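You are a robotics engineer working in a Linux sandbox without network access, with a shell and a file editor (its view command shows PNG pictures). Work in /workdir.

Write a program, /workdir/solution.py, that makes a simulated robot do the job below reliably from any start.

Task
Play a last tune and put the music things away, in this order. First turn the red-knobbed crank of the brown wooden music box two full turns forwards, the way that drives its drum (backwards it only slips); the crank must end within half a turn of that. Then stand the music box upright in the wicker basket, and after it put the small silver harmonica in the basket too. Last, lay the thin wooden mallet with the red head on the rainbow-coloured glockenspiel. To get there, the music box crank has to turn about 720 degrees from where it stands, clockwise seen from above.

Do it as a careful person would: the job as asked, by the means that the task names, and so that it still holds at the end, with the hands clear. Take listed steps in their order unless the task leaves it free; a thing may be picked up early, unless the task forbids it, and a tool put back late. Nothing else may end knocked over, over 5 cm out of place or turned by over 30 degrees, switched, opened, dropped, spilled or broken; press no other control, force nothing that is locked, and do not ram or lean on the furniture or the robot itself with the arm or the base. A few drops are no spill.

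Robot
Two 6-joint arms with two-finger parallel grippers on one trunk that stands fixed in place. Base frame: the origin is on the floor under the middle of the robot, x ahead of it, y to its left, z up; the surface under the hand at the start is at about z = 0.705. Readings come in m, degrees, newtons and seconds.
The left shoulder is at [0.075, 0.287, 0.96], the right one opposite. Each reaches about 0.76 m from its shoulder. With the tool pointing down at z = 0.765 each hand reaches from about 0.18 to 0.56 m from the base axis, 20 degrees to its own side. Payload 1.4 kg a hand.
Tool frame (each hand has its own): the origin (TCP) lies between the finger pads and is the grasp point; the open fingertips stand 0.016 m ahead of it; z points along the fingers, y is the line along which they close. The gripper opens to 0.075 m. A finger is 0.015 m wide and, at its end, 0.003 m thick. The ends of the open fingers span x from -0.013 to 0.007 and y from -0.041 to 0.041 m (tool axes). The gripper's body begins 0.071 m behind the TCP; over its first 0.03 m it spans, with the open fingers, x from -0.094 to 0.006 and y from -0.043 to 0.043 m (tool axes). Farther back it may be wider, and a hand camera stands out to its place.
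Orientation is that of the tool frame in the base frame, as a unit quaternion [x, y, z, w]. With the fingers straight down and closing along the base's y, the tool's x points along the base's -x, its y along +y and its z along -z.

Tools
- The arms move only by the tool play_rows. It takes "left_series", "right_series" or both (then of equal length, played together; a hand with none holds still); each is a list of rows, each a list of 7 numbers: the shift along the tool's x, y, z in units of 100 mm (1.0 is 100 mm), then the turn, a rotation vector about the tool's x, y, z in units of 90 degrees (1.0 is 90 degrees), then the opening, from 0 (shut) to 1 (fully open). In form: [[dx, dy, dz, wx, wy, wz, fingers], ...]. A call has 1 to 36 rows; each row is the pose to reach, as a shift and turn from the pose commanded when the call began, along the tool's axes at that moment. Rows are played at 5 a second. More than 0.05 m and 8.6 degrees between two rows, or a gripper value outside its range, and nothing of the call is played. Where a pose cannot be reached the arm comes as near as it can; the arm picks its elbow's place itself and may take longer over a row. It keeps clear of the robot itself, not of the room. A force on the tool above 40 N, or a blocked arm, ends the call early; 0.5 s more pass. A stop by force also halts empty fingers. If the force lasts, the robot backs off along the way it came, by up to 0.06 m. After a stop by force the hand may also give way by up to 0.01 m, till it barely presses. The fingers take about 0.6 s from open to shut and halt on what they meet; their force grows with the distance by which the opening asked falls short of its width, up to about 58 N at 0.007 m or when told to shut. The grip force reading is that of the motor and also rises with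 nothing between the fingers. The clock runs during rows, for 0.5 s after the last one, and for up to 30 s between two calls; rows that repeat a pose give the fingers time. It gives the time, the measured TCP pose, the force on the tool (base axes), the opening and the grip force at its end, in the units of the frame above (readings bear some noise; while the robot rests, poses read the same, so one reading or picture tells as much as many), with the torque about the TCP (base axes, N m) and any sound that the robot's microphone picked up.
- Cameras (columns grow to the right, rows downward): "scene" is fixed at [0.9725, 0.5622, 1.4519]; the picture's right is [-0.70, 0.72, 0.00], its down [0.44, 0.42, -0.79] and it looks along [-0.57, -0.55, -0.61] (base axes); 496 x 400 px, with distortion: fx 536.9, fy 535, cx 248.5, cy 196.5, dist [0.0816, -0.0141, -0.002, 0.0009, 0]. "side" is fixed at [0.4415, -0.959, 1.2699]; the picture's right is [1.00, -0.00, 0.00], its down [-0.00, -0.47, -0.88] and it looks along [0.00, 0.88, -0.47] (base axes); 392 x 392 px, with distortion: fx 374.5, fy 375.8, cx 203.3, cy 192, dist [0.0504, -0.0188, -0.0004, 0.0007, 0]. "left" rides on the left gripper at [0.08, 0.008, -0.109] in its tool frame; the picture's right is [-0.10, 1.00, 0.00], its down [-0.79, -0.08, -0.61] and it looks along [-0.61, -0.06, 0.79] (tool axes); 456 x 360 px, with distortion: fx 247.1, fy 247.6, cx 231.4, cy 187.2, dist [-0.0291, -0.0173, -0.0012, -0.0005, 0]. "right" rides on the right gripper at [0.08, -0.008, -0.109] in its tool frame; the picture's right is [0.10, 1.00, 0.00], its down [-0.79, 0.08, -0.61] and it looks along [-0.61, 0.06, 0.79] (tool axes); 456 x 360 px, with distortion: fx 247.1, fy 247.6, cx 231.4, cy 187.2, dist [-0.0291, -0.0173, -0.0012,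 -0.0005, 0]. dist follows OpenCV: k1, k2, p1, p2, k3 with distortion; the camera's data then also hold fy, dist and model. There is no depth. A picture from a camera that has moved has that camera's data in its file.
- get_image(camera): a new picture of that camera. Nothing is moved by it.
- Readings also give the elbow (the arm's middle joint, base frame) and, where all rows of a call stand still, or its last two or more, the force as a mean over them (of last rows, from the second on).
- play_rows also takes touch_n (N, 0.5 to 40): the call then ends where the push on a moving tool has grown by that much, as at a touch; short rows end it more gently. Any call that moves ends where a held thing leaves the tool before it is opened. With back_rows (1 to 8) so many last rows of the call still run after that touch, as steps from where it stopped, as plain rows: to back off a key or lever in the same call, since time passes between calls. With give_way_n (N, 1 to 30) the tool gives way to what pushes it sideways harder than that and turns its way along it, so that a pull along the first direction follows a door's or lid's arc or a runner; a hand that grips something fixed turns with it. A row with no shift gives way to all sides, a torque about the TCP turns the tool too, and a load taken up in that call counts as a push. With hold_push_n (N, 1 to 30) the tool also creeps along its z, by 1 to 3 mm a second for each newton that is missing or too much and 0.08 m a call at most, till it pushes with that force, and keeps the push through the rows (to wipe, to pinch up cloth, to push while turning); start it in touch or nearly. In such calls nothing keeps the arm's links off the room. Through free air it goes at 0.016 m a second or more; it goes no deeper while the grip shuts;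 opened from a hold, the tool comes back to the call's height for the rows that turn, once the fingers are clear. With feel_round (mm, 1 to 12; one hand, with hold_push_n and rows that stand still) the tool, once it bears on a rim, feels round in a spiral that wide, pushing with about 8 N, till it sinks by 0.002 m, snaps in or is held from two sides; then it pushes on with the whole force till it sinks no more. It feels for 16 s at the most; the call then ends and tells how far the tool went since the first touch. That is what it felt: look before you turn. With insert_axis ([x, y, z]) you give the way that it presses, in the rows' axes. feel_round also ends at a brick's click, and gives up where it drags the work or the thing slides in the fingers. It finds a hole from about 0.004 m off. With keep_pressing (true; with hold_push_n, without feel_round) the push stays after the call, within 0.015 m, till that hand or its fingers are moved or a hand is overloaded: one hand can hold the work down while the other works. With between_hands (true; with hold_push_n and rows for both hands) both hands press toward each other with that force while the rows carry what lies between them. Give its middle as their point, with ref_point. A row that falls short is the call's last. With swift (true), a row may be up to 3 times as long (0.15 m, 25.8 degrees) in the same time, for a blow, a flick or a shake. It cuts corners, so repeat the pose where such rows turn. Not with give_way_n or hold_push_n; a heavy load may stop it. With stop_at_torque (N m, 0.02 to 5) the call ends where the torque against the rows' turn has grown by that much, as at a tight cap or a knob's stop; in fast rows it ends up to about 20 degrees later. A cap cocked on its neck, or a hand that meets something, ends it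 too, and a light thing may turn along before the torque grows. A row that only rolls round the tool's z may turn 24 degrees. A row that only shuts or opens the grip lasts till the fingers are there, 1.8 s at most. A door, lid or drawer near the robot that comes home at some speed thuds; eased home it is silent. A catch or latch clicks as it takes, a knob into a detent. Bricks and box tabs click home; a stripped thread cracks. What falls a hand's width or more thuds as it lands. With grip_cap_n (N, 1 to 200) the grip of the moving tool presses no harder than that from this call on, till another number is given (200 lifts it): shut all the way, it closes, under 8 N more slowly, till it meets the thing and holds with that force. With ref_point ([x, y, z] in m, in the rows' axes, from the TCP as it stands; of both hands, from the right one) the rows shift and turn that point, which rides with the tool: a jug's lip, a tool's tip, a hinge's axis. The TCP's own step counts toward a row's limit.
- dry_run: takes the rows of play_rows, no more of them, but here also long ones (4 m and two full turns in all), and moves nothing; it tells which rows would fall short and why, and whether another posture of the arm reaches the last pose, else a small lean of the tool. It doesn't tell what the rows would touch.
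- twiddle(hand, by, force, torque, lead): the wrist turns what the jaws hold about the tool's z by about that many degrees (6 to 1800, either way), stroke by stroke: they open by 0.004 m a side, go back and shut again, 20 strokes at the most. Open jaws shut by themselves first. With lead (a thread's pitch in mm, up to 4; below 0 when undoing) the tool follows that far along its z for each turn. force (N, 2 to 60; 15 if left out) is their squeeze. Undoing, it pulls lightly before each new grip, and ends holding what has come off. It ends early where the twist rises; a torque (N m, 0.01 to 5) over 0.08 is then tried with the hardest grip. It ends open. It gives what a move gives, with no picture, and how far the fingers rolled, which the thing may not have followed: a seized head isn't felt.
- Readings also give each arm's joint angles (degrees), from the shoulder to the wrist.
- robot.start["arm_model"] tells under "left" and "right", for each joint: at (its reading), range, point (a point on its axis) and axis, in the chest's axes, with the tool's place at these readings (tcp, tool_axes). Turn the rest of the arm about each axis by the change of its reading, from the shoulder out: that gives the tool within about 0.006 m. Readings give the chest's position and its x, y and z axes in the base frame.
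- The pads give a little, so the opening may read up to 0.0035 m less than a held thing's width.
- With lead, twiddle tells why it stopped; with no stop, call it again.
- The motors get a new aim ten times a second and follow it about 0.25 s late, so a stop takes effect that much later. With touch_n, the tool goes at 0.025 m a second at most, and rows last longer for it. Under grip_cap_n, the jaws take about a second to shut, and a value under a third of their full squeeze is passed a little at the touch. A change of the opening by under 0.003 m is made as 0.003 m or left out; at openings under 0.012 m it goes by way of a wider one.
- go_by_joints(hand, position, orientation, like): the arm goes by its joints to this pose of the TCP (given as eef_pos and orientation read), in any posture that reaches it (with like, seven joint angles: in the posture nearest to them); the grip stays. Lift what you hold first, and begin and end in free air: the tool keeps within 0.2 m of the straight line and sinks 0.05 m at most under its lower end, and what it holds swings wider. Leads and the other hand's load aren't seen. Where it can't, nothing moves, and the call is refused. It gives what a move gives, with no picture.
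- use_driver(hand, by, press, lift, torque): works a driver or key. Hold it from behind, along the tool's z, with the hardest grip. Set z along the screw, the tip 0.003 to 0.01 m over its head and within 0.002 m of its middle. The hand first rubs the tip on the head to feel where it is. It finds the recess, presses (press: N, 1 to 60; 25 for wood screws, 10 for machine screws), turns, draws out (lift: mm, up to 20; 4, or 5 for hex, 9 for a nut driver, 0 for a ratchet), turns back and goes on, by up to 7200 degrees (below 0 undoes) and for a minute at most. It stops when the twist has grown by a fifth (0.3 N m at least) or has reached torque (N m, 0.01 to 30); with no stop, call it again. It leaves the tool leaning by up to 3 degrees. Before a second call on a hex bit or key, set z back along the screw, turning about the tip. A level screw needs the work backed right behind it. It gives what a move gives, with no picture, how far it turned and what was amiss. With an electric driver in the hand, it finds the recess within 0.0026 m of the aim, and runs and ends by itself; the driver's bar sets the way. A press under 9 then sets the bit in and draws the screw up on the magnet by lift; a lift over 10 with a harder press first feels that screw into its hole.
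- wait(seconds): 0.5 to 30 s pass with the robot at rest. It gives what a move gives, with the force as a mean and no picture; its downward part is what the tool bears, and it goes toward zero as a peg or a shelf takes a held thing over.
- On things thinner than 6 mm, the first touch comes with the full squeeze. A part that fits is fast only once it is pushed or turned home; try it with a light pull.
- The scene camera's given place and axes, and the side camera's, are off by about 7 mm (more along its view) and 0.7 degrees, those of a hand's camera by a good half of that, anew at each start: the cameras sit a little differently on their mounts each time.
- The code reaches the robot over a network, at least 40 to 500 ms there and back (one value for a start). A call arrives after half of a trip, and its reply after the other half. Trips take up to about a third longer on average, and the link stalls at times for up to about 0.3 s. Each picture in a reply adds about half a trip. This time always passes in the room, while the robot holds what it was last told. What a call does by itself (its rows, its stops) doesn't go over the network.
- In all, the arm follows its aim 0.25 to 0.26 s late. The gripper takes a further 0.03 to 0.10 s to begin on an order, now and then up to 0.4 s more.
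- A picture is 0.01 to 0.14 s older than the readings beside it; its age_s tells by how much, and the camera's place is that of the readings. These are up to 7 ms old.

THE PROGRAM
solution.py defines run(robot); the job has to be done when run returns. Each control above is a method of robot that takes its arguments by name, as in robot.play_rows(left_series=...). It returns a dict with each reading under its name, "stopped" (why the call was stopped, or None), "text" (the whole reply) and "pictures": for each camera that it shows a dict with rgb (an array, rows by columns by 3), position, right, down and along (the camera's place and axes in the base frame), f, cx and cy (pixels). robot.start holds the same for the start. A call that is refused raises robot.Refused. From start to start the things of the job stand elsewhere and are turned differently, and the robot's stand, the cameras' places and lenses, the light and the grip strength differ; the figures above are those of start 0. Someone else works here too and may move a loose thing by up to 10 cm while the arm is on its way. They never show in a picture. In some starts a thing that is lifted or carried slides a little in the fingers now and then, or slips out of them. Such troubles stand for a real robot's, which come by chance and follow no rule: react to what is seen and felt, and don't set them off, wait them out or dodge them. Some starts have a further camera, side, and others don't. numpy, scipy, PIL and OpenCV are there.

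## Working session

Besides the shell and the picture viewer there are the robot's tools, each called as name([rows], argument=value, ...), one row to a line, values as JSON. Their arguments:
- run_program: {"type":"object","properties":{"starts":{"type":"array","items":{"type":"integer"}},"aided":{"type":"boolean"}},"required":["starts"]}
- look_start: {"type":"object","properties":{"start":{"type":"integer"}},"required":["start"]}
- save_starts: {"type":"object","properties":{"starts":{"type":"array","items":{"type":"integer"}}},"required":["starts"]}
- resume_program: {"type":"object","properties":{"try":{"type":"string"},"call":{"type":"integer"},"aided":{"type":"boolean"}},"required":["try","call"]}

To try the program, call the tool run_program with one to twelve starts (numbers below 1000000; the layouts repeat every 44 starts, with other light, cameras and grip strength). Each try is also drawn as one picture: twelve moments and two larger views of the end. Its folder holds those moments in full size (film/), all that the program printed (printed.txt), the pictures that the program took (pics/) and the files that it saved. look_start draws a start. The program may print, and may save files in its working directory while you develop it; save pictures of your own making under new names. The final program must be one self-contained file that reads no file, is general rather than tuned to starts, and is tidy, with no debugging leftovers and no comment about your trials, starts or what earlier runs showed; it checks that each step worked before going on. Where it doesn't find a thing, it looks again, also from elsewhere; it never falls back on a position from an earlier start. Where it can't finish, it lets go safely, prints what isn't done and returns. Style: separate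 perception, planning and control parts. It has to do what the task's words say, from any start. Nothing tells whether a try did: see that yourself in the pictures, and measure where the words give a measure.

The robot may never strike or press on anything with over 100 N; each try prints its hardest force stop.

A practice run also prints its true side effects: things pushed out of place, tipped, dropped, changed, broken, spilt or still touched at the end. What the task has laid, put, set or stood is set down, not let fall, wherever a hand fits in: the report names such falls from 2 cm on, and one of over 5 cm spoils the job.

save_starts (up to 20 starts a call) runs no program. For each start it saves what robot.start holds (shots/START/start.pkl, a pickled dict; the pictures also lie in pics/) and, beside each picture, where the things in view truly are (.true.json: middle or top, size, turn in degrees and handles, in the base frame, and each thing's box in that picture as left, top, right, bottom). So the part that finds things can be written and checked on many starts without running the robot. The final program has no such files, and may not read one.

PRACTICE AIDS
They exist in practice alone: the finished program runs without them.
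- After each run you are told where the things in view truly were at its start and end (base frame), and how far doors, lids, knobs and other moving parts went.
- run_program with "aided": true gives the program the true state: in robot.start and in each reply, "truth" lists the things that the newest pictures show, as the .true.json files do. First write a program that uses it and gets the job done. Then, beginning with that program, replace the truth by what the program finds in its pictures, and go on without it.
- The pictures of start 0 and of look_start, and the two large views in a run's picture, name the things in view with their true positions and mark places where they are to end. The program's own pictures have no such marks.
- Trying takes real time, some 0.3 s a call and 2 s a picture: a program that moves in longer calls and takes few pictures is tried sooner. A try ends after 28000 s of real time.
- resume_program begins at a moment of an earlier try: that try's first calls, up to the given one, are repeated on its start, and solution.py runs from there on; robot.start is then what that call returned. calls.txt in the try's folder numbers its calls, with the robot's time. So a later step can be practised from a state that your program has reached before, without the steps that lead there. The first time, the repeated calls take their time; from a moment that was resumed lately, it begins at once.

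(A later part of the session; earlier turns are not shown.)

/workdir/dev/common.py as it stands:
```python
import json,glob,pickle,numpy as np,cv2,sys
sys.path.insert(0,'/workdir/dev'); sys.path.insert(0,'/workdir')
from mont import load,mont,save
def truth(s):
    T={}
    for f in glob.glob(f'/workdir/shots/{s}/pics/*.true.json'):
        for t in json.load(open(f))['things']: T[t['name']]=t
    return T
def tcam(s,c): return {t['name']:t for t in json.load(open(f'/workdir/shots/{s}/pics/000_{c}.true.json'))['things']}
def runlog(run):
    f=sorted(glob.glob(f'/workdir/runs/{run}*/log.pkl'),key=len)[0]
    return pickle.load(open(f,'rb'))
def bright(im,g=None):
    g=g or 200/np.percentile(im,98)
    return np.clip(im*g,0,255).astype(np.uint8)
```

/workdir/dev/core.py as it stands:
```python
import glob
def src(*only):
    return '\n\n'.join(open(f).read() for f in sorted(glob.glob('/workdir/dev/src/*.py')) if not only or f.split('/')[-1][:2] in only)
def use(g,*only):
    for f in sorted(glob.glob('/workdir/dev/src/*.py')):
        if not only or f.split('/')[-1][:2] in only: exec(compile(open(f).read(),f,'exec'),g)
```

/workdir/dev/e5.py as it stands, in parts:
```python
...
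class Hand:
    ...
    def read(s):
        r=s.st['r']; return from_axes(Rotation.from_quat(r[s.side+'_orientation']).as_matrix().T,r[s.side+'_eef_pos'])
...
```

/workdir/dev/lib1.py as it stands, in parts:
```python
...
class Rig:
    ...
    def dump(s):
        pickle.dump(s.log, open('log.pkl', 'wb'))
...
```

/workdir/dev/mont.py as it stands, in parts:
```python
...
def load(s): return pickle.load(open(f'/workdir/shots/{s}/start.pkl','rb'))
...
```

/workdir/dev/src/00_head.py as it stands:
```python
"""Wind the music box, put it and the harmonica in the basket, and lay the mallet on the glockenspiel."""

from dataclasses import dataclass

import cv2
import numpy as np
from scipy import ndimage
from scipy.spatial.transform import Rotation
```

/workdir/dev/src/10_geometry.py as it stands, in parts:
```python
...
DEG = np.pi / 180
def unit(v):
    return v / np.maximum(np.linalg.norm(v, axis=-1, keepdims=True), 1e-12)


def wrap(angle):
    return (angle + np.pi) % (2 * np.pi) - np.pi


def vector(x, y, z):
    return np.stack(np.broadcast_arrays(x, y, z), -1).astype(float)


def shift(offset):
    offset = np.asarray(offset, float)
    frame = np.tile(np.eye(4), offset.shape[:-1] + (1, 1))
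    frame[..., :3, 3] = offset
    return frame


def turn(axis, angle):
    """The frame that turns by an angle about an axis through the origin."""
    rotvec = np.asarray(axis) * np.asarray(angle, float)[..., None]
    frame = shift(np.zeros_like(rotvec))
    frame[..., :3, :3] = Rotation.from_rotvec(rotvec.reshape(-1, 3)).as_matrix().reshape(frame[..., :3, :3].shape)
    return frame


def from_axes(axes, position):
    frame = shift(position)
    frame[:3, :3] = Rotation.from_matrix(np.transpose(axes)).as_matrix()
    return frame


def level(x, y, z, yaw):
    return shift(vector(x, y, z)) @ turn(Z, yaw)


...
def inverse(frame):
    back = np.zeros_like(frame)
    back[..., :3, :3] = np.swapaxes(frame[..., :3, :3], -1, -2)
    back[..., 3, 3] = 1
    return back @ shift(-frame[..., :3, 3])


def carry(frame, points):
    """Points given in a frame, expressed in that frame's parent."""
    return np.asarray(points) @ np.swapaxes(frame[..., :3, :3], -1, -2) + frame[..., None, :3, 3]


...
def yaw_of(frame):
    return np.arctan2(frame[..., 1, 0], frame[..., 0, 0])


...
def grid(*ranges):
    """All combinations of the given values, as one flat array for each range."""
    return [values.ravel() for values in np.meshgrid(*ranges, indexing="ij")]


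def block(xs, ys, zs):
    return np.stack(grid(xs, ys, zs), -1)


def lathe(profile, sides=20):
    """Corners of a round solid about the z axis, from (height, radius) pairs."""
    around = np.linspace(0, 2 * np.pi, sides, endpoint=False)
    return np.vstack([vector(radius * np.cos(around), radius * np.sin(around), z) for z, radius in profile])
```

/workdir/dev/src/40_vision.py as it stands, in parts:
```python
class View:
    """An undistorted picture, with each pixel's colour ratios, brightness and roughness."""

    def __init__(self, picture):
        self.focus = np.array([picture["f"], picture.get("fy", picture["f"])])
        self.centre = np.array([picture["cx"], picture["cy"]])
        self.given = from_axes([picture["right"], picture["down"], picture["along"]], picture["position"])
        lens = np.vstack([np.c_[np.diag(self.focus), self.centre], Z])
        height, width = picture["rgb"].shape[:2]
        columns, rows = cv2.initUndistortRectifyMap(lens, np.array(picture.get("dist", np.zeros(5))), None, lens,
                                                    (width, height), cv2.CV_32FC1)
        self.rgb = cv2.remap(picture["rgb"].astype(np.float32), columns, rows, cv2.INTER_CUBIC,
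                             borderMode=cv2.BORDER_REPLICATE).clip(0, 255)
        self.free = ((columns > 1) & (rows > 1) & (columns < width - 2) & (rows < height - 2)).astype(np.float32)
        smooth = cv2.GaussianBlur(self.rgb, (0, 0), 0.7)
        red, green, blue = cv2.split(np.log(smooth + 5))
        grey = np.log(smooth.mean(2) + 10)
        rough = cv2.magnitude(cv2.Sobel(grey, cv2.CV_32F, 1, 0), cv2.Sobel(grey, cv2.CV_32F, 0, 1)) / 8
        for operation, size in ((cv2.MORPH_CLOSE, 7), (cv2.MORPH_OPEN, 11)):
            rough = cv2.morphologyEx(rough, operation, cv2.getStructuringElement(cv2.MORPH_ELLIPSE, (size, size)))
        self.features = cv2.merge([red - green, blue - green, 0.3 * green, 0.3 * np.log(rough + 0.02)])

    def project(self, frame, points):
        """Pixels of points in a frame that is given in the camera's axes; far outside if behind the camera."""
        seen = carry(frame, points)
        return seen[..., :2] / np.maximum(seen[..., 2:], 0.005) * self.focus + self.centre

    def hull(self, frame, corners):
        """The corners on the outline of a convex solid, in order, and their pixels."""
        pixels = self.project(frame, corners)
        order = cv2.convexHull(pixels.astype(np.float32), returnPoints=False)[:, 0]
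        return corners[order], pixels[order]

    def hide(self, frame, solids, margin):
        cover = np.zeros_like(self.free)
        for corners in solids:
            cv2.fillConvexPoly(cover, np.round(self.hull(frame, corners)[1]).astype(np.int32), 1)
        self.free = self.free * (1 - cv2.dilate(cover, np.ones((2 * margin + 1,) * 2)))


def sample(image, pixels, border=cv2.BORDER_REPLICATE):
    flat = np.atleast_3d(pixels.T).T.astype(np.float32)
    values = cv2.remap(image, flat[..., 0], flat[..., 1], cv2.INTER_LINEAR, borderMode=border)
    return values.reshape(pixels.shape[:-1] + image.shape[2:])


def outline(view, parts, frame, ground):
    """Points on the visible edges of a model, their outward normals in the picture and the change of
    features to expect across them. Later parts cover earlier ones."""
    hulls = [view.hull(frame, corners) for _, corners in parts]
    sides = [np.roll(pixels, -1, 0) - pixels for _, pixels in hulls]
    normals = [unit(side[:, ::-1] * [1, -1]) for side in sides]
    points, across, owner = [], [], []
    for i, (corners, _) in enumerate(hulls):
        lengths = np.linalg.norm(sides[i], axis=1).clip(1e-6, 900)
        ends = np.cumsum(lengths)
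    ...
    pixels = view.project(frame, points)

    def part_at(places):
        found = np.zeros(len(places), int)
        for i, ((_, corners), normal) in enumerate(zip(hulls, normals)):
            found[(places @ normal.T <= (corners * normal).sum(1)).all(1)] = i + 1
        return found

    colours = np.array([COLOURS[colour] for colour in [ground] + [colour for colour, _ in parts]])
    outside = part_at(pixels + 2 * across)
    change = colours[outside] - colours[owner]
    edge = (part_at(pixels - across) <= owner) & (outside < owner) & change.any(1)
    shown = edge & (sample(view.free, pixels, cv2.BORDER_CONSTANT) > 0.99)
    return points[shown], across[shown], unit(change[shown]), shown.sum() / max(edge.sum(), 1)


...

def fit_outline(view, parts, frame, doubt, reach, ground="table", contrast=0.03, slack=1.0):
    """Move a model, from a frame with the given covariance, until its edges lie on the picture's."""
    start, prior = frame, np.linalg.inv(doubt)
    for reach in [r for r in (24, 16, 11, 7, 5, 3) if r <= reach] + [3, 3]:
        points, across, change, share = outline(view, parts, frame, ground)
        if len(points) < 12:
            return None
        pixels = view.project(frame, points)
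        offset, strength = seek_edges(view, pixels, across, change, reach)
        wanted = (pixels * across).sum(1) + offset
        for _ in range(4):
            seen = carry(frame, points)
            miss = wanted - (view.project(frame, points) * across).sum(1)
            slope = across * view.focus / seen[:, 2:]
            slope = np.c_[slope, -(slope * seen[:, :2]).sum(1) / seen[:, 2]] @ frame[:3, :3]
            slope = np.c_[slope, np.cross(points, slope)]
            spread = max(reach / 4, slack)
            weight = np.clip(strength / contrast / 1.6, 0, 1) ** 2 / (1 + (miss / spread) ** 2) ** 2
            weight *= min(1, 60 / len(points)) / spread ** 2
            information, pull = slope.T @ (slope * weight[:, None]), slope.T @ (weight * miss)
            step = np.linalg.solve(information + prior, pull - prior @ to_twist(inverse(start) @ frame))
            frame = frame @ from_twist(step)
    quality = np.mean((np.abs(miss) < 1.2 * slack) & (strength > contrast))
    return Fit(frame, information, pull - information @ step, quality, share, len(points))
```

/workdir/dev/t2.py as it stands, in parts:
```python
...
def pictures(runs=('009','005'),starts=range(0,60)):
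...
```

```bash
cd /workdir/dev; cat > src/15_shapes.py <<'EOF'
# ======================================================================================
# What the things and the hand look like. A thing's frame lies under its middle.
# ======================================================================================

TABLE = 0.705
BOX, BASKET, HARMONICA, MALLET, GLOCKENSPIEL = "music box", "basket", "harmonica", "mallet", "glockenspiel"
BOTH = np.array([-1.0, 1.0])

BASKET_FLOOR, BASKET_HEIGHT = 0.008, 0.13
BASKET_INSIDE, BASKET_OUTSIDE = np.array([0.151, 0.096]), np.array([0.18, 0.125])
BAR_TOP = 0.0225
CRANK_AXLE, CRANK_LENGTH, KNOB_HEIGHT = np.array([0.029, 0.011, 0.0]), 0.032, 0.111
FULL_OPENING = 0.075

# Each colour's middle and half range: hue (degrees), saturation, brightness and roughness,
# the last two against the table top.
COLOURS = {
    "table": ((-74, 0.40, 0.00, 0.0), (8, 0.22, 0.30, 0.2)),
    "wicker": ((-63, 0.52, -0.15, 0.5), (7, 0.25, 0.30, 0.28)),
    "wood": ((-43, 0.55, -0.27, 0.0), (12, 0.30, 0.20, 1.0)),
    "steel": ((0, 0.00, -0.02, 0.0), (180, 0.18, 0.27, 1.0)),
    "brass": ((-73, 1.00, -0.10, 0.0), (9, 0.44, 0.30, 1.0)),
    "comb": ((-55, 0.28, -0.30, 0.0), (25, 0.30, 0.16, 1.0)),
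    "hand": ((0, 0.00, -0.35, 0.0), (180, 0.18, 0.20, 1.0)),
    "stick": ((-55, 0.33, 0.03, 0.0), (10, 0.10, 0.15, 1.0)),
    "red": ((-13, 1.00, -0.22, 0.0), (14, 0.48, 0.25, 1.0)),
    "orange": ((-54, 1.00, -0.05, 0.0), (10, 0.45, 0.15, 1.0)),
    "yellow": ((-80, 1.00, 0.04, 0.0), (7, 0.45, 0.15, 1.0)),
    "green": ((-131, 0.80, 0.00, 0.0), (18, 0.55, 0.17, 1.0)),
    "blue": ((138, 0.60, -0.08, 0.0), (22, 0.42, 0.17, 1.0)),
    "purple": ((61, 0.60, -0.14, 0.0), (20, 0.42, 0.20, 1.0)),
}


@dataclass
class Shape:
    """Convex parts as (colour, corners), the upper ones last, and how finely they can be seen."""
    parts: list
    cell: float = 0.004
    contrast: float = 0.03
    blur: float = 1.0

    @property
    def corners(self):
        return np.vstack([corners for _, corners in self.parts])

    def moved(self, frame):
        return replace(self, parts=[(colour, carry(frame, corners)) for colour, corners in self.parts])


def knob_place(crank):
    return CRANK_AXLE + CRANK_LENGTH * vector(np.cos(crank), np.sin(crank), 0)


def box_shape(crank):
    drum = lathe([(-0.036, 0.009), (0.02, 0.009)])[:, ::-1] + [0, 0.011, 0.064]
    knob = lathe([(0.096, 0.0048), (0.103, 0.0072), (0.113, 0.0077), (0.118, 0.0073), (0.1235, 0.004)])
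    return Shape([("wood", block(0.07 * BOTH, 0.045 * BOTH, (0, 0.048))),
                  ("steel", block((-0.0365, 0.0395), 0.028 * BOTH, (0.05, 0.054))),
                  ("brass", drum),
                  ("brass", block((0.02, 0.0375), (-0.003, 0.025), (0.054, 0.078))),
                  ("red", knob + knob_place(crank))], cell=0.005)


def basket_shape():
    def rounded(half_x, half_y, radius, z):
        centres = block((half_x - radius) * BOTH, (half_y - radius) * BOTH, [0])
        return (centres[:, None] + lathe([(z, radius)], 16)).reshape(-1, 3)

    corners = np.vstack([rounded(0.162, 0.107, 0.027, 0.003), rounded(*BASKET_OUTSIDE, 0.037, 0.121),
                         rounded(0.173, 0.118, 0.03, BASKET_HEIGHT)])
    return Shape([("wicker", corners)], cell=0.008, blur=2.0)


def harmonica_shape():
    return Shape([("comb", block(0.0485 * BOTH, 0.012 * BOTH, (0.002, 0.015))),
                  ("steel", block(0.0485 * BOTH, 0.0122 * BOTH, (0.017, 0.019)))], blur=1.4)


def mallet_shape():
    head = np.array([0.088, 0, 0.012])
    stick = carry(turn(Y, -2.4 * DEG), lathe([(-0.188, 0.0033), (-0.011, 0.0035)], 12)[:, ::-1])
    over = np.linspace(0, np.pi, 11)
    ball = 0.0114 * lathe(zip(np.cos(over), np.sin(over)))
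    return Shape([("stick", stick + head), ("red", ball + head)], contrast=0.01)


def glockenspiel_shape():
    colours = ("red", "orange", "yellow", "green", "blue", "purple")
    return Shape([(colour, block(0.035 * (i - 2.5) + 0.0138 * BOTH, (0.062 - 0.004 * i) * BOTH, (0.02, BAR_TOP)))
                  for i, colour in enumerate(colours)], cell=0.006)


def finger_shape(width):
    """Both fingers in the tool frame. Each cut is (z, back x, front x, set-back of the inner face, thickness)."""
    cuts = [(0.0165, -0.0065, 0.0056, 0, 0.003), (-0.008, -0.029, 0.005, 0.001, 0.0074),
            (-0.047, -0.065, 0.005, 0.0046, 0.0236), (-0.06, -0.075, 0.005, 0.0046, 0.0238)]
    corners = np.array([[(back, inner, z), (front, 0, z), (front, thick, z)] for z, back, front, inner, thick in cuts])
    corners[..., 1] += width / 2
    return Shape([("hand", piece.reshape(-1, 3) * [1, side, 1]) for side in BOTH
                  for piece in (corners[:2], corners[1:])])
EOF
sed -i 's/^from dataclasses import dataclass/from dataclasses import dataclass, replace/' src/00_head.py
python - <<'EOF'
s=open('src/40_vision.py').read()
s=s.replace('''        self.features = cv2.merge([red - green, blue - green, 0.3 * green, 0.3 * np.log(rough + 0.02)])
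''','''        self.features = cv2.merge([red - green, blue - green, 0.3 * green, 0.3 * np.log(rough + 0.02)])
        self.table = self._table_features()
        self.maps = {}

    def _table_features(self):
        """The typical features of the smooth part of the work area, or None if little of it is in view."""
        pixels = np.stack(grid(np.arange(2, self.free.shape[1], 5), np.arange(2, self.free.shape[0], 5)), -1)
        rays = np.c_[(pixels - self.centre) / self.focus, np.ones(len(pixels))] @ self.given[:3, :3].T
        eye = self.given[:3, 3]
        x, y, _ = (eye + rays * (TABLE - eye[2]) / np.minimum(rays[:, 2:], -1e-3)).T
        found = sample(self.features, pixels)[(x > 0.28) & (x < 0.8) & (np.abs(y) < 0.55)]
        found = found[found[:, 1] < -0.2]
        return np.median(found[found[:, 3] <= np.median(found[:, 3])], 0) if len(found) > 200 else None

    def likeness(self, colour):
        """How well each pixel matches a colour, from 0 to 1."""
        if colour not in self.maps:
            self.maps[colour] = self._stands_out(colour) if colour == "stick" else self._within(colour)
        return self.maps[colour]

    def _within(self, colour):
        red, blue, brightness, roughness = cv2.split((self.features - self.table + typical("table")).astype(np.float32))
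        middle, half = COLOURS[colour]
        hue = np.degrees(wrap(np.arctan2(blue, red) - middle[0] * DEG))
        misses = (hue, np.hypot(red, blue) - middle[1], brightness - middle[2], roughness - middle[3])
        return np.min([np.clip(0.5 + (width - np.abs(miss)) / edge, 0, 1) if width < 180 else np.ones_like(miss)
                       for miss, width, edge in zip(misses, half, (5, 0.1, 0.1, 0.1))], 0)

    def _stands_out(self, colour):
        """For a colour close to the table's: how far each pixel leans its way from those around it."""
        lean = cv2.convertScaleAbs(np.clip((self.features - self.table) @ unit(typical(colour) - typical("table"))
                                           * 400 + 128, 0, 255))
        return np.clip((lean.astype(np.float32) - cv2.medianBlur(lean, 31)) / 24, 0, 1)
''')
s=s.replace('''class View:''','''def typical(colour):
    """The features of a colour: red and blue against green, brightness and roughness."""
    hue, saturation, brightness, roughness = COLOURS[colour][0]
    return np.array([saturation * np.cos(hue * DEG), saturation * np.sin(hue * DEG), brightness, roughness])


class View:''')
s=s.replace("np.array([COLOURS[colour] for colour in [ground]","np.array([typical(colour) for colour in [ground]")
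s=s.replace('''def fit_outline(view, parts, frame, doubt, reach, ground="table", contrast=0.03, slack=1.0):''','''def fit_outline(view, shape, frame, doubt, reach, ground="table"):''')
s=s.replace("outline(view, parts, frame, ground)\n        if len","outline(view, shape.parts, frame, ground)\n        if len").replace("reach / 4, slack","reach / 4, shape.blur").replace("strength / contrast","strength / shape.contrast")
s=s.replace('''    quality = np.mean((np.abs(miss) < 1.2 * slack) & (strength > contrast))
''','''    matched = (np.abs(miss) < 1.2 * shape.blur) & (strength > shape.contrast)
    facing = np.round(np.arctan2(across[:, 1], across[:, 0]) / (np.pi / 4)).astype(int) % 8
    quality = np.average(matched, weights=np.bincount(facing)[facing] ** -0.5)
''')
s+='''

def probes(shape):
    """Sample points of a shape seen from above: (colour, points on top) for each visible part,
    and points on a ring around it at the height of its nearest part."""
    step, half = 0.001, 250
    tops = np.array([corners[:, 2].max() for _, corners in shape.parts])
    labels = np.zeros((2 * half, 2 * half), np.uint8)
    for i in np.argsort(tops, kind="stable"):
        pixels = np.round(shape.parts[i][1][:, 1::-1] / step + half).astype(np.int32)
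        cv2.fillConvexPoly(labels, cv2.convexHull(pixels), int(i) + 1)

    def spread(mask, count):
        cells = np.argwhere(mask)
        chosen, distance = [], np.linalg.norm(cells - cells.mean(0), axis=1)
        for _ in range(count):
            chosen.append(cells[distance.argmax()])
            distance = np.minimum(distance, np.linalg.norm(cells - chosen[-1], axis=1))
        return np.array(chosen)

    inside = []
    for i, (colour, _) in enumerate(shape.parts):
        depth = ndimage.distance_transform_edt(labels == i + 1) * step
        if depth.max() > 0.002:
            cells = spread(depth >= min(shape.cell, 0.6 * depth.max()), int(np.clip(np.sqrt((depth > 0).sum()) / 3, 6, 30)))
            inside.append((colour, np.c_[(cells - half) * step, np.full(len(cells), tops[i] - 0.003)]))
    gap, nearest = ndimage.distance_transform_edt(labels == 0, return_indices=True)
    cells = spread(np.abs(gap * step - 1.6 * shape.cell) < step, 32)
    return inside, np.c_[(cells - half) * step, tops[labels[tuple(nearest[:, cells[:, 0], cells[:, 1]])] - 1] - 0.003]


class Pattern:
    """Scores how well a picture's colours agree with a shape: its own on top, and others around it."""
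    AREA = ((0.14, 1.0), (-0.72, 0.72))

    def __init__(self, shape):
        self.cell = shape.cell
        self.inside, self.ring = probes(shape)
        self.colours = sorted({colour for colour, _ in self.inside})

    @staticmethod
    def _agreement(view, frame, colours, points):
        pixels = view.project(frame, points)
        likeness = np.max([sample(view.likeness(colour), pixels) for colour in colours], 0)
        return (likeness - 0.15) * sample(view.free, pixels, cv2.BORDER_CONSTANT)

    def _covered(self, view, frame, points):
        """A place counts as covered by the thing only if it looks so both at its top and at its foot."""
        return np.minimum(*(self._agreement(view, frame, self.colours, points * [1, 1, k]) for k in (1, 0.1)))

    def score(self, view, frame):
        on_top = np.mean([self._agreement(view, frame, [colour], points).mean() for colour, points in self.inside])
        return on_top - self._covered(view, frame, self.ring).mean()

    def search(self, view, camera, floor, count):
        """The best scoring level frames on a floor at the given height."""
        radius = np.linalg.norm(self.ring[:, :2], axis=1).max()
        pad = int(radius / self.cell) + 2
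        xs, ys = (np.arange(low - pad * self.cell, high + pad * self.cell, self.cell) for low, high in self.AREA)
        frame = inverse(camera) @ shift(floor * Z)

        def plane(height):
            return vector(xs[:, None], ys, height)

        layers = [(self._agreement(view, frame, [colour], plane(points[0, 2])) / len(points) / len(self.inside), points)
                  for colour, points in self.inside]
        layers += [(self._covered(view, frame, plane(height)) / -len(self.ring), self.ring[self.ring[:, 2] == height])
                   for height in np.unique(self.ring[:, 2])]
        yaws = np.linspace(0, 2 * np.pi, int(4 * radius / self.cell), endpoint=False)
        rows, columns = len(xs) - 2 * pad, len(ys) - 2 * pad
        scores = np.zeros((len(yaws), rows, columns), np.float32)
        for total, spin in zip(scores, turn(Z, yaws)):
            for layer, points in layers:
                for i, j in np.round(carry(spin, points)[:, :2] / self.cell).astype(int) + pad:
                    total += layer[i:i + rows, j:j + columns]
        found, near = [], int(0.4 * radius / self.cell)
        while len(found) < count and scores.max() > 0.15:
            k, i, j = np.unravel_index(scores.argmax(), scores.shape)
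            found.append(level(xs[i + pad], ys[j + pad], floor, yaws[k]))
            alike = np.abs(wrap(yaws - yaws[k])) < 30 * DEG
            scores[alike, max(i - near, 0):i + near + 1, max(j - near, 0):j + near + 1] = 0
        return found
'''
open('src/40_vision.py','w').write(s)
EOF
cat > t7.py <<'EOF'
from common import *
import core,time; core.use(globals(),'00','10','15','20','40')
np.set_printoptions(precision=2,suppress=True,linewidth=200)
def toolof(st,h): return from_axes(Rotation.from_quat(st[h+'_orientation']).as_matrix().T,st[h+'_eef_pos'])
def adj(F):
    R,p=F[:3,:3],F[:3,3];A=np.zeros((6,6));A[:3,:3]=A[3:,3:]=R;A[:3,3:]=np.cross(p,R.T).T;return A
def camdoubt(F,sd):
    A=adj(inverse(F));return A@np.diag(sd)**2@A.T
exec('def pictures'+open('t2.py').read().split('def pictures')[1].split('def mask')[0])
def tframe(t): return level(*t['centre'][:2],.705,t['yaw']*DEG)
SH={'music box':box_shape(0.),'wicker basket':basket_shape(),'harmonica':harmonica_shape(),'glockenspiel mallet':mallet_shape(),'toy glockenspiel':glockenspiel_shape()}
PT={n:Pattern(s) for n,s in SH.items()}
def mask(v,c,st):
    if c in('left','right'):
        F=inverse(v.given)@toolof(st,c);w=st[c+'_gripper_width'];free=v.free.copy();v.free[272:]=0
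        f=fit_outline(v,finger_shape(w),F,camdoubt(F,[.0025,.0025,.004,.005,.005,.005]),16);v.free=free
        v.hide(f.frame if f.quality>.5 else F,[p for _,p in finger_shape(w).parts]+[block((-.094,.006),(-.05,.05),(-.058,-.101))],3)
if __name__=='__main__':
    part=int(sys.argv[1]);out=[];REF={};t0=time.time()
    for k,(key,c,p,st,T) in enumerate(pictures(runs=('009',),starts=range(44))):
        v=View(p);v.table=REF.setdefault((key[-2],c),v.table)
        if k%2!=part: continue
        if v.table is None: print('no table',key);continue
        mask(v,c,st)
        for n,sh in SH.items():
            O=tframe(T[n]);share=outline(v,sh.parts,inverse(v.given)@O,'table')[3];hand=c in('left','right')
            for rank,C in enumerate(PT[n].search(v,v.given,.705,3)):
                F=inverse(v.given)@C;D=camdoubt(F,[.01,.01,.008,.04,.04,.04] if hand else [.005,.005,.008,.01,.01,.01])+np.diag([.01,.01,.001,.005,.005,.1])**2
                f=fit_outline(v,sh,F,D,11)
                if f is None: continue
                E=inverse(O)@C;dy=yaw_of(E)
                if n in('harmonica','wicker basket'): dy=wrap(2*dy)/2
                out.append(dict(key=key,n=n,c=c,rank=rank,share0=share,err=np.hypot(*E[:2,3]),dyaw=abs(dy)/DEG,s0=PT[n].score(v,F),s=PT[n].score(v,f.frame),q=f.quality,share=f.share,count=f.count,F=f.frame))
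            out.append(dict(key=key,n=n,c=c,rank=-1,share0=share))
    pickle.dump(out,open(f'det{part}.pkl','wb'));print(time.time()-t0,k)
EOF
export OMP_NUM_THREADS=1 OPENBLAS_NUM_THREADS=1; python t7.py 0 & python t7.py 1; wait
cat > t8.py <<'EOF'
import pickle,numpy as np
np.set_printoptions(precision=2,suppress=True,linewidth=200)
D=sum((pickle.load(open(f'det{i}.pkl','rb')) for i in(0,1)),[])
for n in sorted({d['n'] for d in D}):
    E=[d for d in D if d['n']==n and d['rank']>=0];ok=lambda d:d['err']<(.06 if d['c'] in('left','right') else .035) and d['dyaw']<15
    for d in E: d['conf']=np.sqrt(max(d['s'],0)*d['q'])
    best={}
    for d in E:
        if d['key'] not in best or d['conf']>best[d['key']]['conf']: best[d['key']]=d
    vis=[d['key'] for d in D if d['n']==n and d['rank']<0 and d['share0']>.8]
    good=[best[k] for k in vis if k in best and ok(best[k])];bad=sorted([d for d in best.values() if not ok(d)],key=lambda d:-d['conf'])
    print(n,'visible',len(vis),'found',len(good),*[(k,np.percentile([d[k] for d in good],[2,10,25,50])) for k in('conf','s','q')])
    for d in bad[:5]: print('   false',d['key'],d['c'],*['%s %.2f'%(k,d[k]) for k in('conf','s','q','share','share0','err','dyaw','count')])
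EOF
python t8.py
```

```text
201.55028438568115 271
201.73243522644043 271
glockenspiel mallet visible 157 found 118 ('conf', array([0.48, 0.62, 0.67, 0.76])) ('s', array([0.34, 0.45, 0.55, 0.67])) ('q', array([0.65, 0.75, 0.83, 0.93]))
   false (43, 'left') left conf 0.77 s 0.71 q 0.83 share 0.96 share0 0.95 err 0.06 dyaw 5.07 count 52.00
   false (15, 'scene') scene conf 0.73 s 0.76 q 0.69 share 1.00 share0 1.00 err 0.04 dyaw 1.21 count 50.00
   false ('009', 24, 5) right conf 0.63 s 0.68 q 0.59 share 1.00 share0 0.00 err 0.55 dyaw 39.62 count 48.00
   false ('009', 9, 3) right conf 0.56 s 0.63 q 0.50 share 1.00 share0 0.76 err 0.29 dyaw 69.64 count 41.00
   false (17, 'side') side conf 0.55 s 0.65 q 0.47 share 1.00 share0 1.00 err 0.43 dyaw 173.48 count 51.00
harmonica visible 181 found 154 ('conf', array([0.64, 0.74, 0.79, 0.85])) ('s', array([0.63, 0.71, 0.8 , 0.91])) ('q', array([0.58, 0.67, 0.75, 0.86]))
   false ('009', 9, 0) scene conf 0.97 s 0.94 q 1.00 share 1.00 share0 1.00 err 0.04 dyaw 5.00 count 33.00
   false (9, 'scene') scene conf 0.96 s 0.91 q 1.00 share 1.00 share0 1.00 err 0.04 dyaw 5.00 count 33.00
   false (22, 'right') right conf 0.71 s 0.62 q 0.80 share 0.78 share0 0.54 err 1.12 dyaw 73.00 count 25.00
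   false (34, 'right') right conf 0.70 s 0.81 q 0.60 share 1.00 share0 1.00 err 0.31 dyaw 55.71 count 40.00
   false (2, 'scene') scene conf 0.69 s 0.80 q 0.60 share 1.00 share0 1.00 err 0.37 dyaw 12.00 count 33.00
music box visible 152 found 140 ('conf', array([0.36, 0.5 , 0.67, 0.75])) ('s', array([0.25, 0.42, 0.57, 0.66])) ('q', array([0.5 , 0.66, 0.78, 0.85]))
   false (38, 'side') side conf 0.63 s 0.47 q 0.85 share 1.00 share0 1.00 err 0.04 dyaw 3.99 count 85.00
   false (42, 'left') left conf 0.56 s 0.44 q 0.72 share 0.65 share0 0.52 err 0.03 dyaw 15.25 count 111.00
   false (31, 'side') side conf 0.43 s 0.27 q 0.70 share 1.00 share0 1.00 err 0.04 dyaw 5.33 count 96.00
   false (19, 'side') side conf 0.43 s 0.42 q 0.43 share 1.00 share0 1.00 err 0.02 dyaw 18.00 count 115.00
   false (1, 'right') right conf 0.42 s 0.38 q 0.48 share 0.53 share0 0.57 err 0.03 dyaw 30.82 count 97.00
toy glockenspiel visible 140 found 124 ('conf', array([0.52, 0.75, 0.83, 0.91])) ('s', array([0.46, 0.66, 0.84, 0.97])) ('q', array([0.71, 0.77, 0.83, 0.86]))
   false (39, 'side') side conf 0.97 s 0.94 q 0.99 share 1.00 share0 1.00 err 0.04 dyaw 2.71 count 112.00
   false (37, 'side') side conf 0.87 s 0.80 q 0.95 share 1.00 share0 1.00 err 0.05 dyaw 0.59 count 104.00
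   false (24, 'left') left conf 0.67 s 0.71 q 0.63 share 0.81 share0 0.78 err 0.08 dyaw 3.18 count 95.00
   false (4, 'left') left conf 0.64 s 0.62 q 0.67 share 0.70 share0 0.80 err 0.06 dyaw 10.18 count 111.00
   false (8, 'side') side conf 0.59 s 0.45 q 0.78 share 1.00 share0 1.00 err 0.04 dyaw 1.76 count 95.00
wicker basket visible 84 found 63 ('conf', array([0.55, 0.62, 0.71, 0.77])) ('s', array([0.56, 0.63, 0.78, 0.87])) ('q', array([0.47, 0.61, 0.64, 0.72]))
   false (18, 'side') side conf 0.80 s 0.85 q 0.75 share 1.00 share0 1.00 err 0.05 dyaw 3.33 count 130.00
   false (16, 'scene') scene conf 0.76 s 0.85 q 0.68 share 1.00 share0 1.00 err 0.04 dyaw 1.67 count 123.00
   false (36, 'scene') scene conf 0.75 s 0.70 q 0.81 share 1.00 share0 1.00 err 0.04 dyaw 0.33 count 102.00
   false (18, 'scene') scene conf 0.74 s 0.77 q 0.71 share 1.00 share0 1.00 err 0.04 dyaw 3.33 count 138.00
   false (32, 'side') side conf 0.72 s 0.81 q 0.64 share 1.00 share0 1.00 err 0.04 dyaw 2.00 count 99.00
```

```bash
cd /workdir; ls . dev dev/src runs; cat dev/src/00* dev/src/10* dev/src/15*
```

```text
.:
dev
pics
runs
shots
solution.py
start0
v

dev:
ba0.py
base0.py
cols.pkl
common.py
core.py
det0.pkl
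det1.pkl
e1.py
e2.py
e3.py
e4.py
e5.py
err0.pkl
err0.py
err1.pkl
err1.py
fit0.py
fits.pkl
fr.py
geo.py
kin.py
lib1.py
m1.py
m2.py
m3.py
mean_left.npy
mean_right.npy
mont.py
pm.py
ref0.py
src
st1.py
t1.py
t2.py
t3.py
t4.py
t5.py
t6.py
t7.py
t8.py
tri.py

dev/src:
00_head.py
10_geometry.py
15_shapes.py
20_kinematics.py
40_vision.py

runs:
004_start0
005_start1
005_start13
005_start5
006_start0
007_start0
008_start0
009_start1
009_start20
009_start24
009_start28
009_start37
009_start9
"""Wind the music box, put it and the harmonica in the basket, and lay the mallet on the glockenspiel."""

from dataclasses import dataclass, replace

import cv2
import numpy as np
from scipy import ndimage
from scipy.spatial.transform import Rotation
# ======================================================================================
# Geometry. Frames are 4 x 4 matrices; lengths are in metres and angles in radians.
# All helpers also take stacks of frames.
# ======================================================================================

X, Y, Z = np.eye(3)
DEG = np.pi / 180


def unit(v):
    return v / np.maximum(np.linalg.norm(v, axis=-1, keepdims=True), 1e-12)


def wrap(angle):
    return (angle + np.pi) % (2 * np.pi) - np.pi


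def vector(x, y, z):
    return np.stack(np.broadcast_arrays(x, y, z), -1).astype(float)


def shift(offset):
    offset = np.asarray(offset, float)
    frame = np.tile(np.eye(4), offset.shape[:-1] + (1, 1))
    frame[..., :3, 3] = offset
    return frame


def turn(axis, angle):
    """The frame that turns by an angle about an axis through the origin."""
    rotvec = np.asarray(axis) * np.asarray(angle, float)[..., None]
    frame = shift(np.zeros_like(rotvec))
    frame[..., :3, :3] = Rotation.from_rotvec(rotvec.reshape(-1, 3)).as_matrix().reshape(frame[..., :3, :3].shape)
    return frame


def from_axes(axes, position):
    frame = shift(position)
    frame[:3, :3] = Rotation.from_matrix(np.transpose(axes)).as_matrix()
    return frame


def level(x, y, z, yaw):
    return shift(vector(x, y, z)) @ turn(Z, yaw)


def downward(yaw, tilt=0.0):
    """A tool with its fingers down, tilted about the line along which they close."""
    return turn(Z, yaw) @ turn(Y, np.pi - np.asarray(tilt))


def inverse(frame):
    back = np.zeros_like(frame)
    back[..., :3, :3] = np.swapaxes(frame[..., :3, :3], -1, -2)
    back[..., 3, 3] = 1
    return back @ shift(-frame[..., :3, 3])


def carry(frame, points):
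    """Points given in a frame, expressed in that frame's parent."""
    return np.asarray(points) @ np.swapaxes(frame[..., :3, :3], -1, -2) + frame[..., None, :3, 3]


def from_twist(twist):
    return shift(twist[:3]) @ turn(twist[3:], 1.0)


def to_twist(frame):
    return np.r_[frame[:3, 3], Rotation.from_matrix(frame[:3, :3]).as_rotvec()]


def yaw_of(frame):
    return np.arctan2(frame[..., 1, 0], frame[..., 0, 0])


def tilt_of(frame):
    return np.arccos(np.clip(frame[..., 2, 2], -1, 1))


def grid(*ranges):
    """All combinations of the given values, as one flat array for each range."""
    return [values.ravel() for values in np.meshgrid(*ranges, indexing="ij")]


def block(xs, ys, zs):
    return np.stack(grid(xs, ys, zs), -1)


def lathe(profile, sides=20):
    """Corners of a round solid about the z axis, from (height, radius) pairs."""
    around = np.linspace(0, 2 * np.pi, sides, endpoint=False)
    return np.vstack([vector(radius * np.cos(around), radius * np.sin(around), z) for z, radius in profile])
# ======================================================================================
# What the things and the hand look like. A thing's frame lies under its middle.
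# ======================================================================================

TABLE = 0.705
BOX, BASKET, HARMONICA, MALLET, GLOCKENSPIEL = "music box", "basket", "harmonica", "mallet", "glockenspiel"
BOTH = np.array([-1.0, 1.0])

BASKET_FLOOR, BASKET_HEIGHT = 0.008, 0.13
BASKET_INSIDE, BASKET_OUTSIDE = np.array([0.151, 0.096]), np.array([0.18, 0.125])
BAR_TOP = 0.0225
CRANK_AXLE, CRANK_LENGTH, KNOB_HEIGHT = np.array([0.029, 0.011, 0.0]), 0.032, 0.111
FULL_OPENING = 0.075

# Each colour's middle and half range: hue (degrees), saturation, brightness and roughness,
# the last two against the table top.
COLOURS = {
    "table": ((-74, 0.40, 0.00, 0.0), (8, 0.22, 0.30, 0.2)),
    "wicker": ((-63, 0.52, -0.15, 0.5), (7, 0.25, 0.30, 0.28)),
    "wood": ((-43, 0.55, -0.27, 0.0), (12, 0.30, 0.20, 1.0)),
    "steel": ((0, 0.00, -0.02, 0.0), (180, 0.18, 0.27, 1.0)),
    "brass": ((-73, 1.00, -0.10, 0.0), (9, 0.44, 0.30, 1.0)),
    "comb": ((-55, 0.28, -0.30, 0.0), (25, 0.30, 0.16, 1.0)),
    "hand": ((0, 0.00, -0.35, 0.0), (180, 0.18, 0.20, 1.0)),
    "stick": ((-55, 0.33, 0.03, 0.0), (10, 0.10, 0.15, 1.0)),
    "red": ((-13, 1.00, -0.22, 0.0), (14, 0.48, 0.25, 1.0)),
    "orange": ((-54, 1.00, -0.05, 0.0), (10, 0.45, 0.15, 1.0)),
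    "yellow": ((-80, 1.00, 0.04, 0.0), (7, 0.45, 0.15, 1.0)),
    "green": ((-131, 0.80, 0.00, 0.0), (18, 0.55, 0.17, 1.0)),
    "blue": ((138, 0.60, -0.08, 0.0), (22, 0.42, 0.17, 1.0)),
    "purple": ((61, 0.60, -0.14, 0.0), (20, 0.42, 0.20, 1.0)),
}


@dataclass
class Shape:
    """Convex parts as (colour, corners), the upper ones last, and how finely they can be seen."""
    parts: list
    cell: float = 0.004
    contrast: float = 0.03
    blur: float = 1.0

    @property
    def corners(self):
        return np.vstack([corners for _, corners in self.parts])

    def moved(self, frame):
        return replace(self, parts=[(colour, carry(frame, corners)) for colour, corners in self.parts])


def knob_place(crank):
    return CRANK_AXLE + CRANK_LENGTH * vector(np.cos(crank), np.sin(crank), 0)


def box_shape(crank):
    drum = lathe([(-0.036, 0.009), (0.02, 0.009)])[:, ::-1] + [0, 0.011, 0.064]
    knob = lathe([(0.096, 0.0048), (0.103, 0.0072), (0.113, 0.0077), (0.118, 0.0073), (0.1235, 0.004)])
    return Shape([("wood", block(0.07 * BOTH, 0.045 * BOTH, (0, 0.048))),
                  ("steel", block((-0.0365, 0.0395), 0.028 * BOTH, (0.05, 0.054))),
                  ("brass", drum),
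                  ("brass", block((0.02, 0.0375), (-0.003, 0.025), (0.054, 0.078))),
                  ("red", knob + knob_place(crank))], cell=0.005)


def basket_shape():
    def rounded(half_x, half_y, radius, z):
        centres = block((half_x - radius) * BOTH, (half_y - radius) * BOTH, [0])
        return (centres[:, None] + lathe([(z, radius)], 16)).reshape(-1, 3)

    corners = np.vstack([rounded(0.162, 0.107, 0.027, 0.003), rounded(*BASKET_OUTSIDE, 0.037, 0.121),
                         rounded(0.173, 0.118, 0.03, BASKET_HEIGHT)])
    return Shape([("wicker", corners)], cell=0.008, blur=2.0)


def harmonica_shape():
    return Shape([("comb", block(0.0485 * BOTH, 0.012 * BOTH, (0.002, 0.015))),
                  ("steel", block(0.0485 * BOTH, 0.0122 * BOTH, (0.017, 0.019)))], blur=1.4)


def mallet_shape():
    head = np.array([0.088, 0, 0.012])
    stick = carry(turn(Y, -2.4 * DEG), lathe([(-0.188, 0.0033), (-0.011, 0.0035)], 12)[:, ::-1])
    over = np.linspace(0, np.pi, 11)
    ball = 0.0114 * lathe(zip(np.cos(over), np.sin(over)))
    return Shape([("stick", stick + head), ("red", ball + head)], contrast=0.01)


def glockenspiel_shape():
    colours = ("red", "orange", "yellow", "green", "blue", "purple")
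    return Shape([(colour, block(0.035 * (i - 2.5) + 0.0138 * BOTH, (0.062 - 0.004 * i) * BOTH, (0.02, BAR_TOP)))
                  for i, colour in enumerate(colours)], cell=0.006)


def finger_shape(width):
    """Both fingers in the tool frame. Each cut is (z, back x, front x, set-back of the inner face, thickness)."""
    cuts = [(0.0165, -0.0065, 0.0056, 0, 0.003), (-0.008, -0.029, 0.005, 0.001, 0.0074),
            (-0.047, -0.065, 0.005, 0.0046, 0.0236), (-0.06, -0.075, 0.005, 0.0046, 0.0238)]
    corners = np.array([[(back, inner, z), (front, 0, z), (front, thick, z)] for z, back, front, inner, thick in cuts])
    corners[..., 1] += width / 2
    return Shape([("hand", piece.reshape(-1, 3) * [1, side, 1]) for side in BOTH
                  for piece in (corners[:2], corners[1:])])
```

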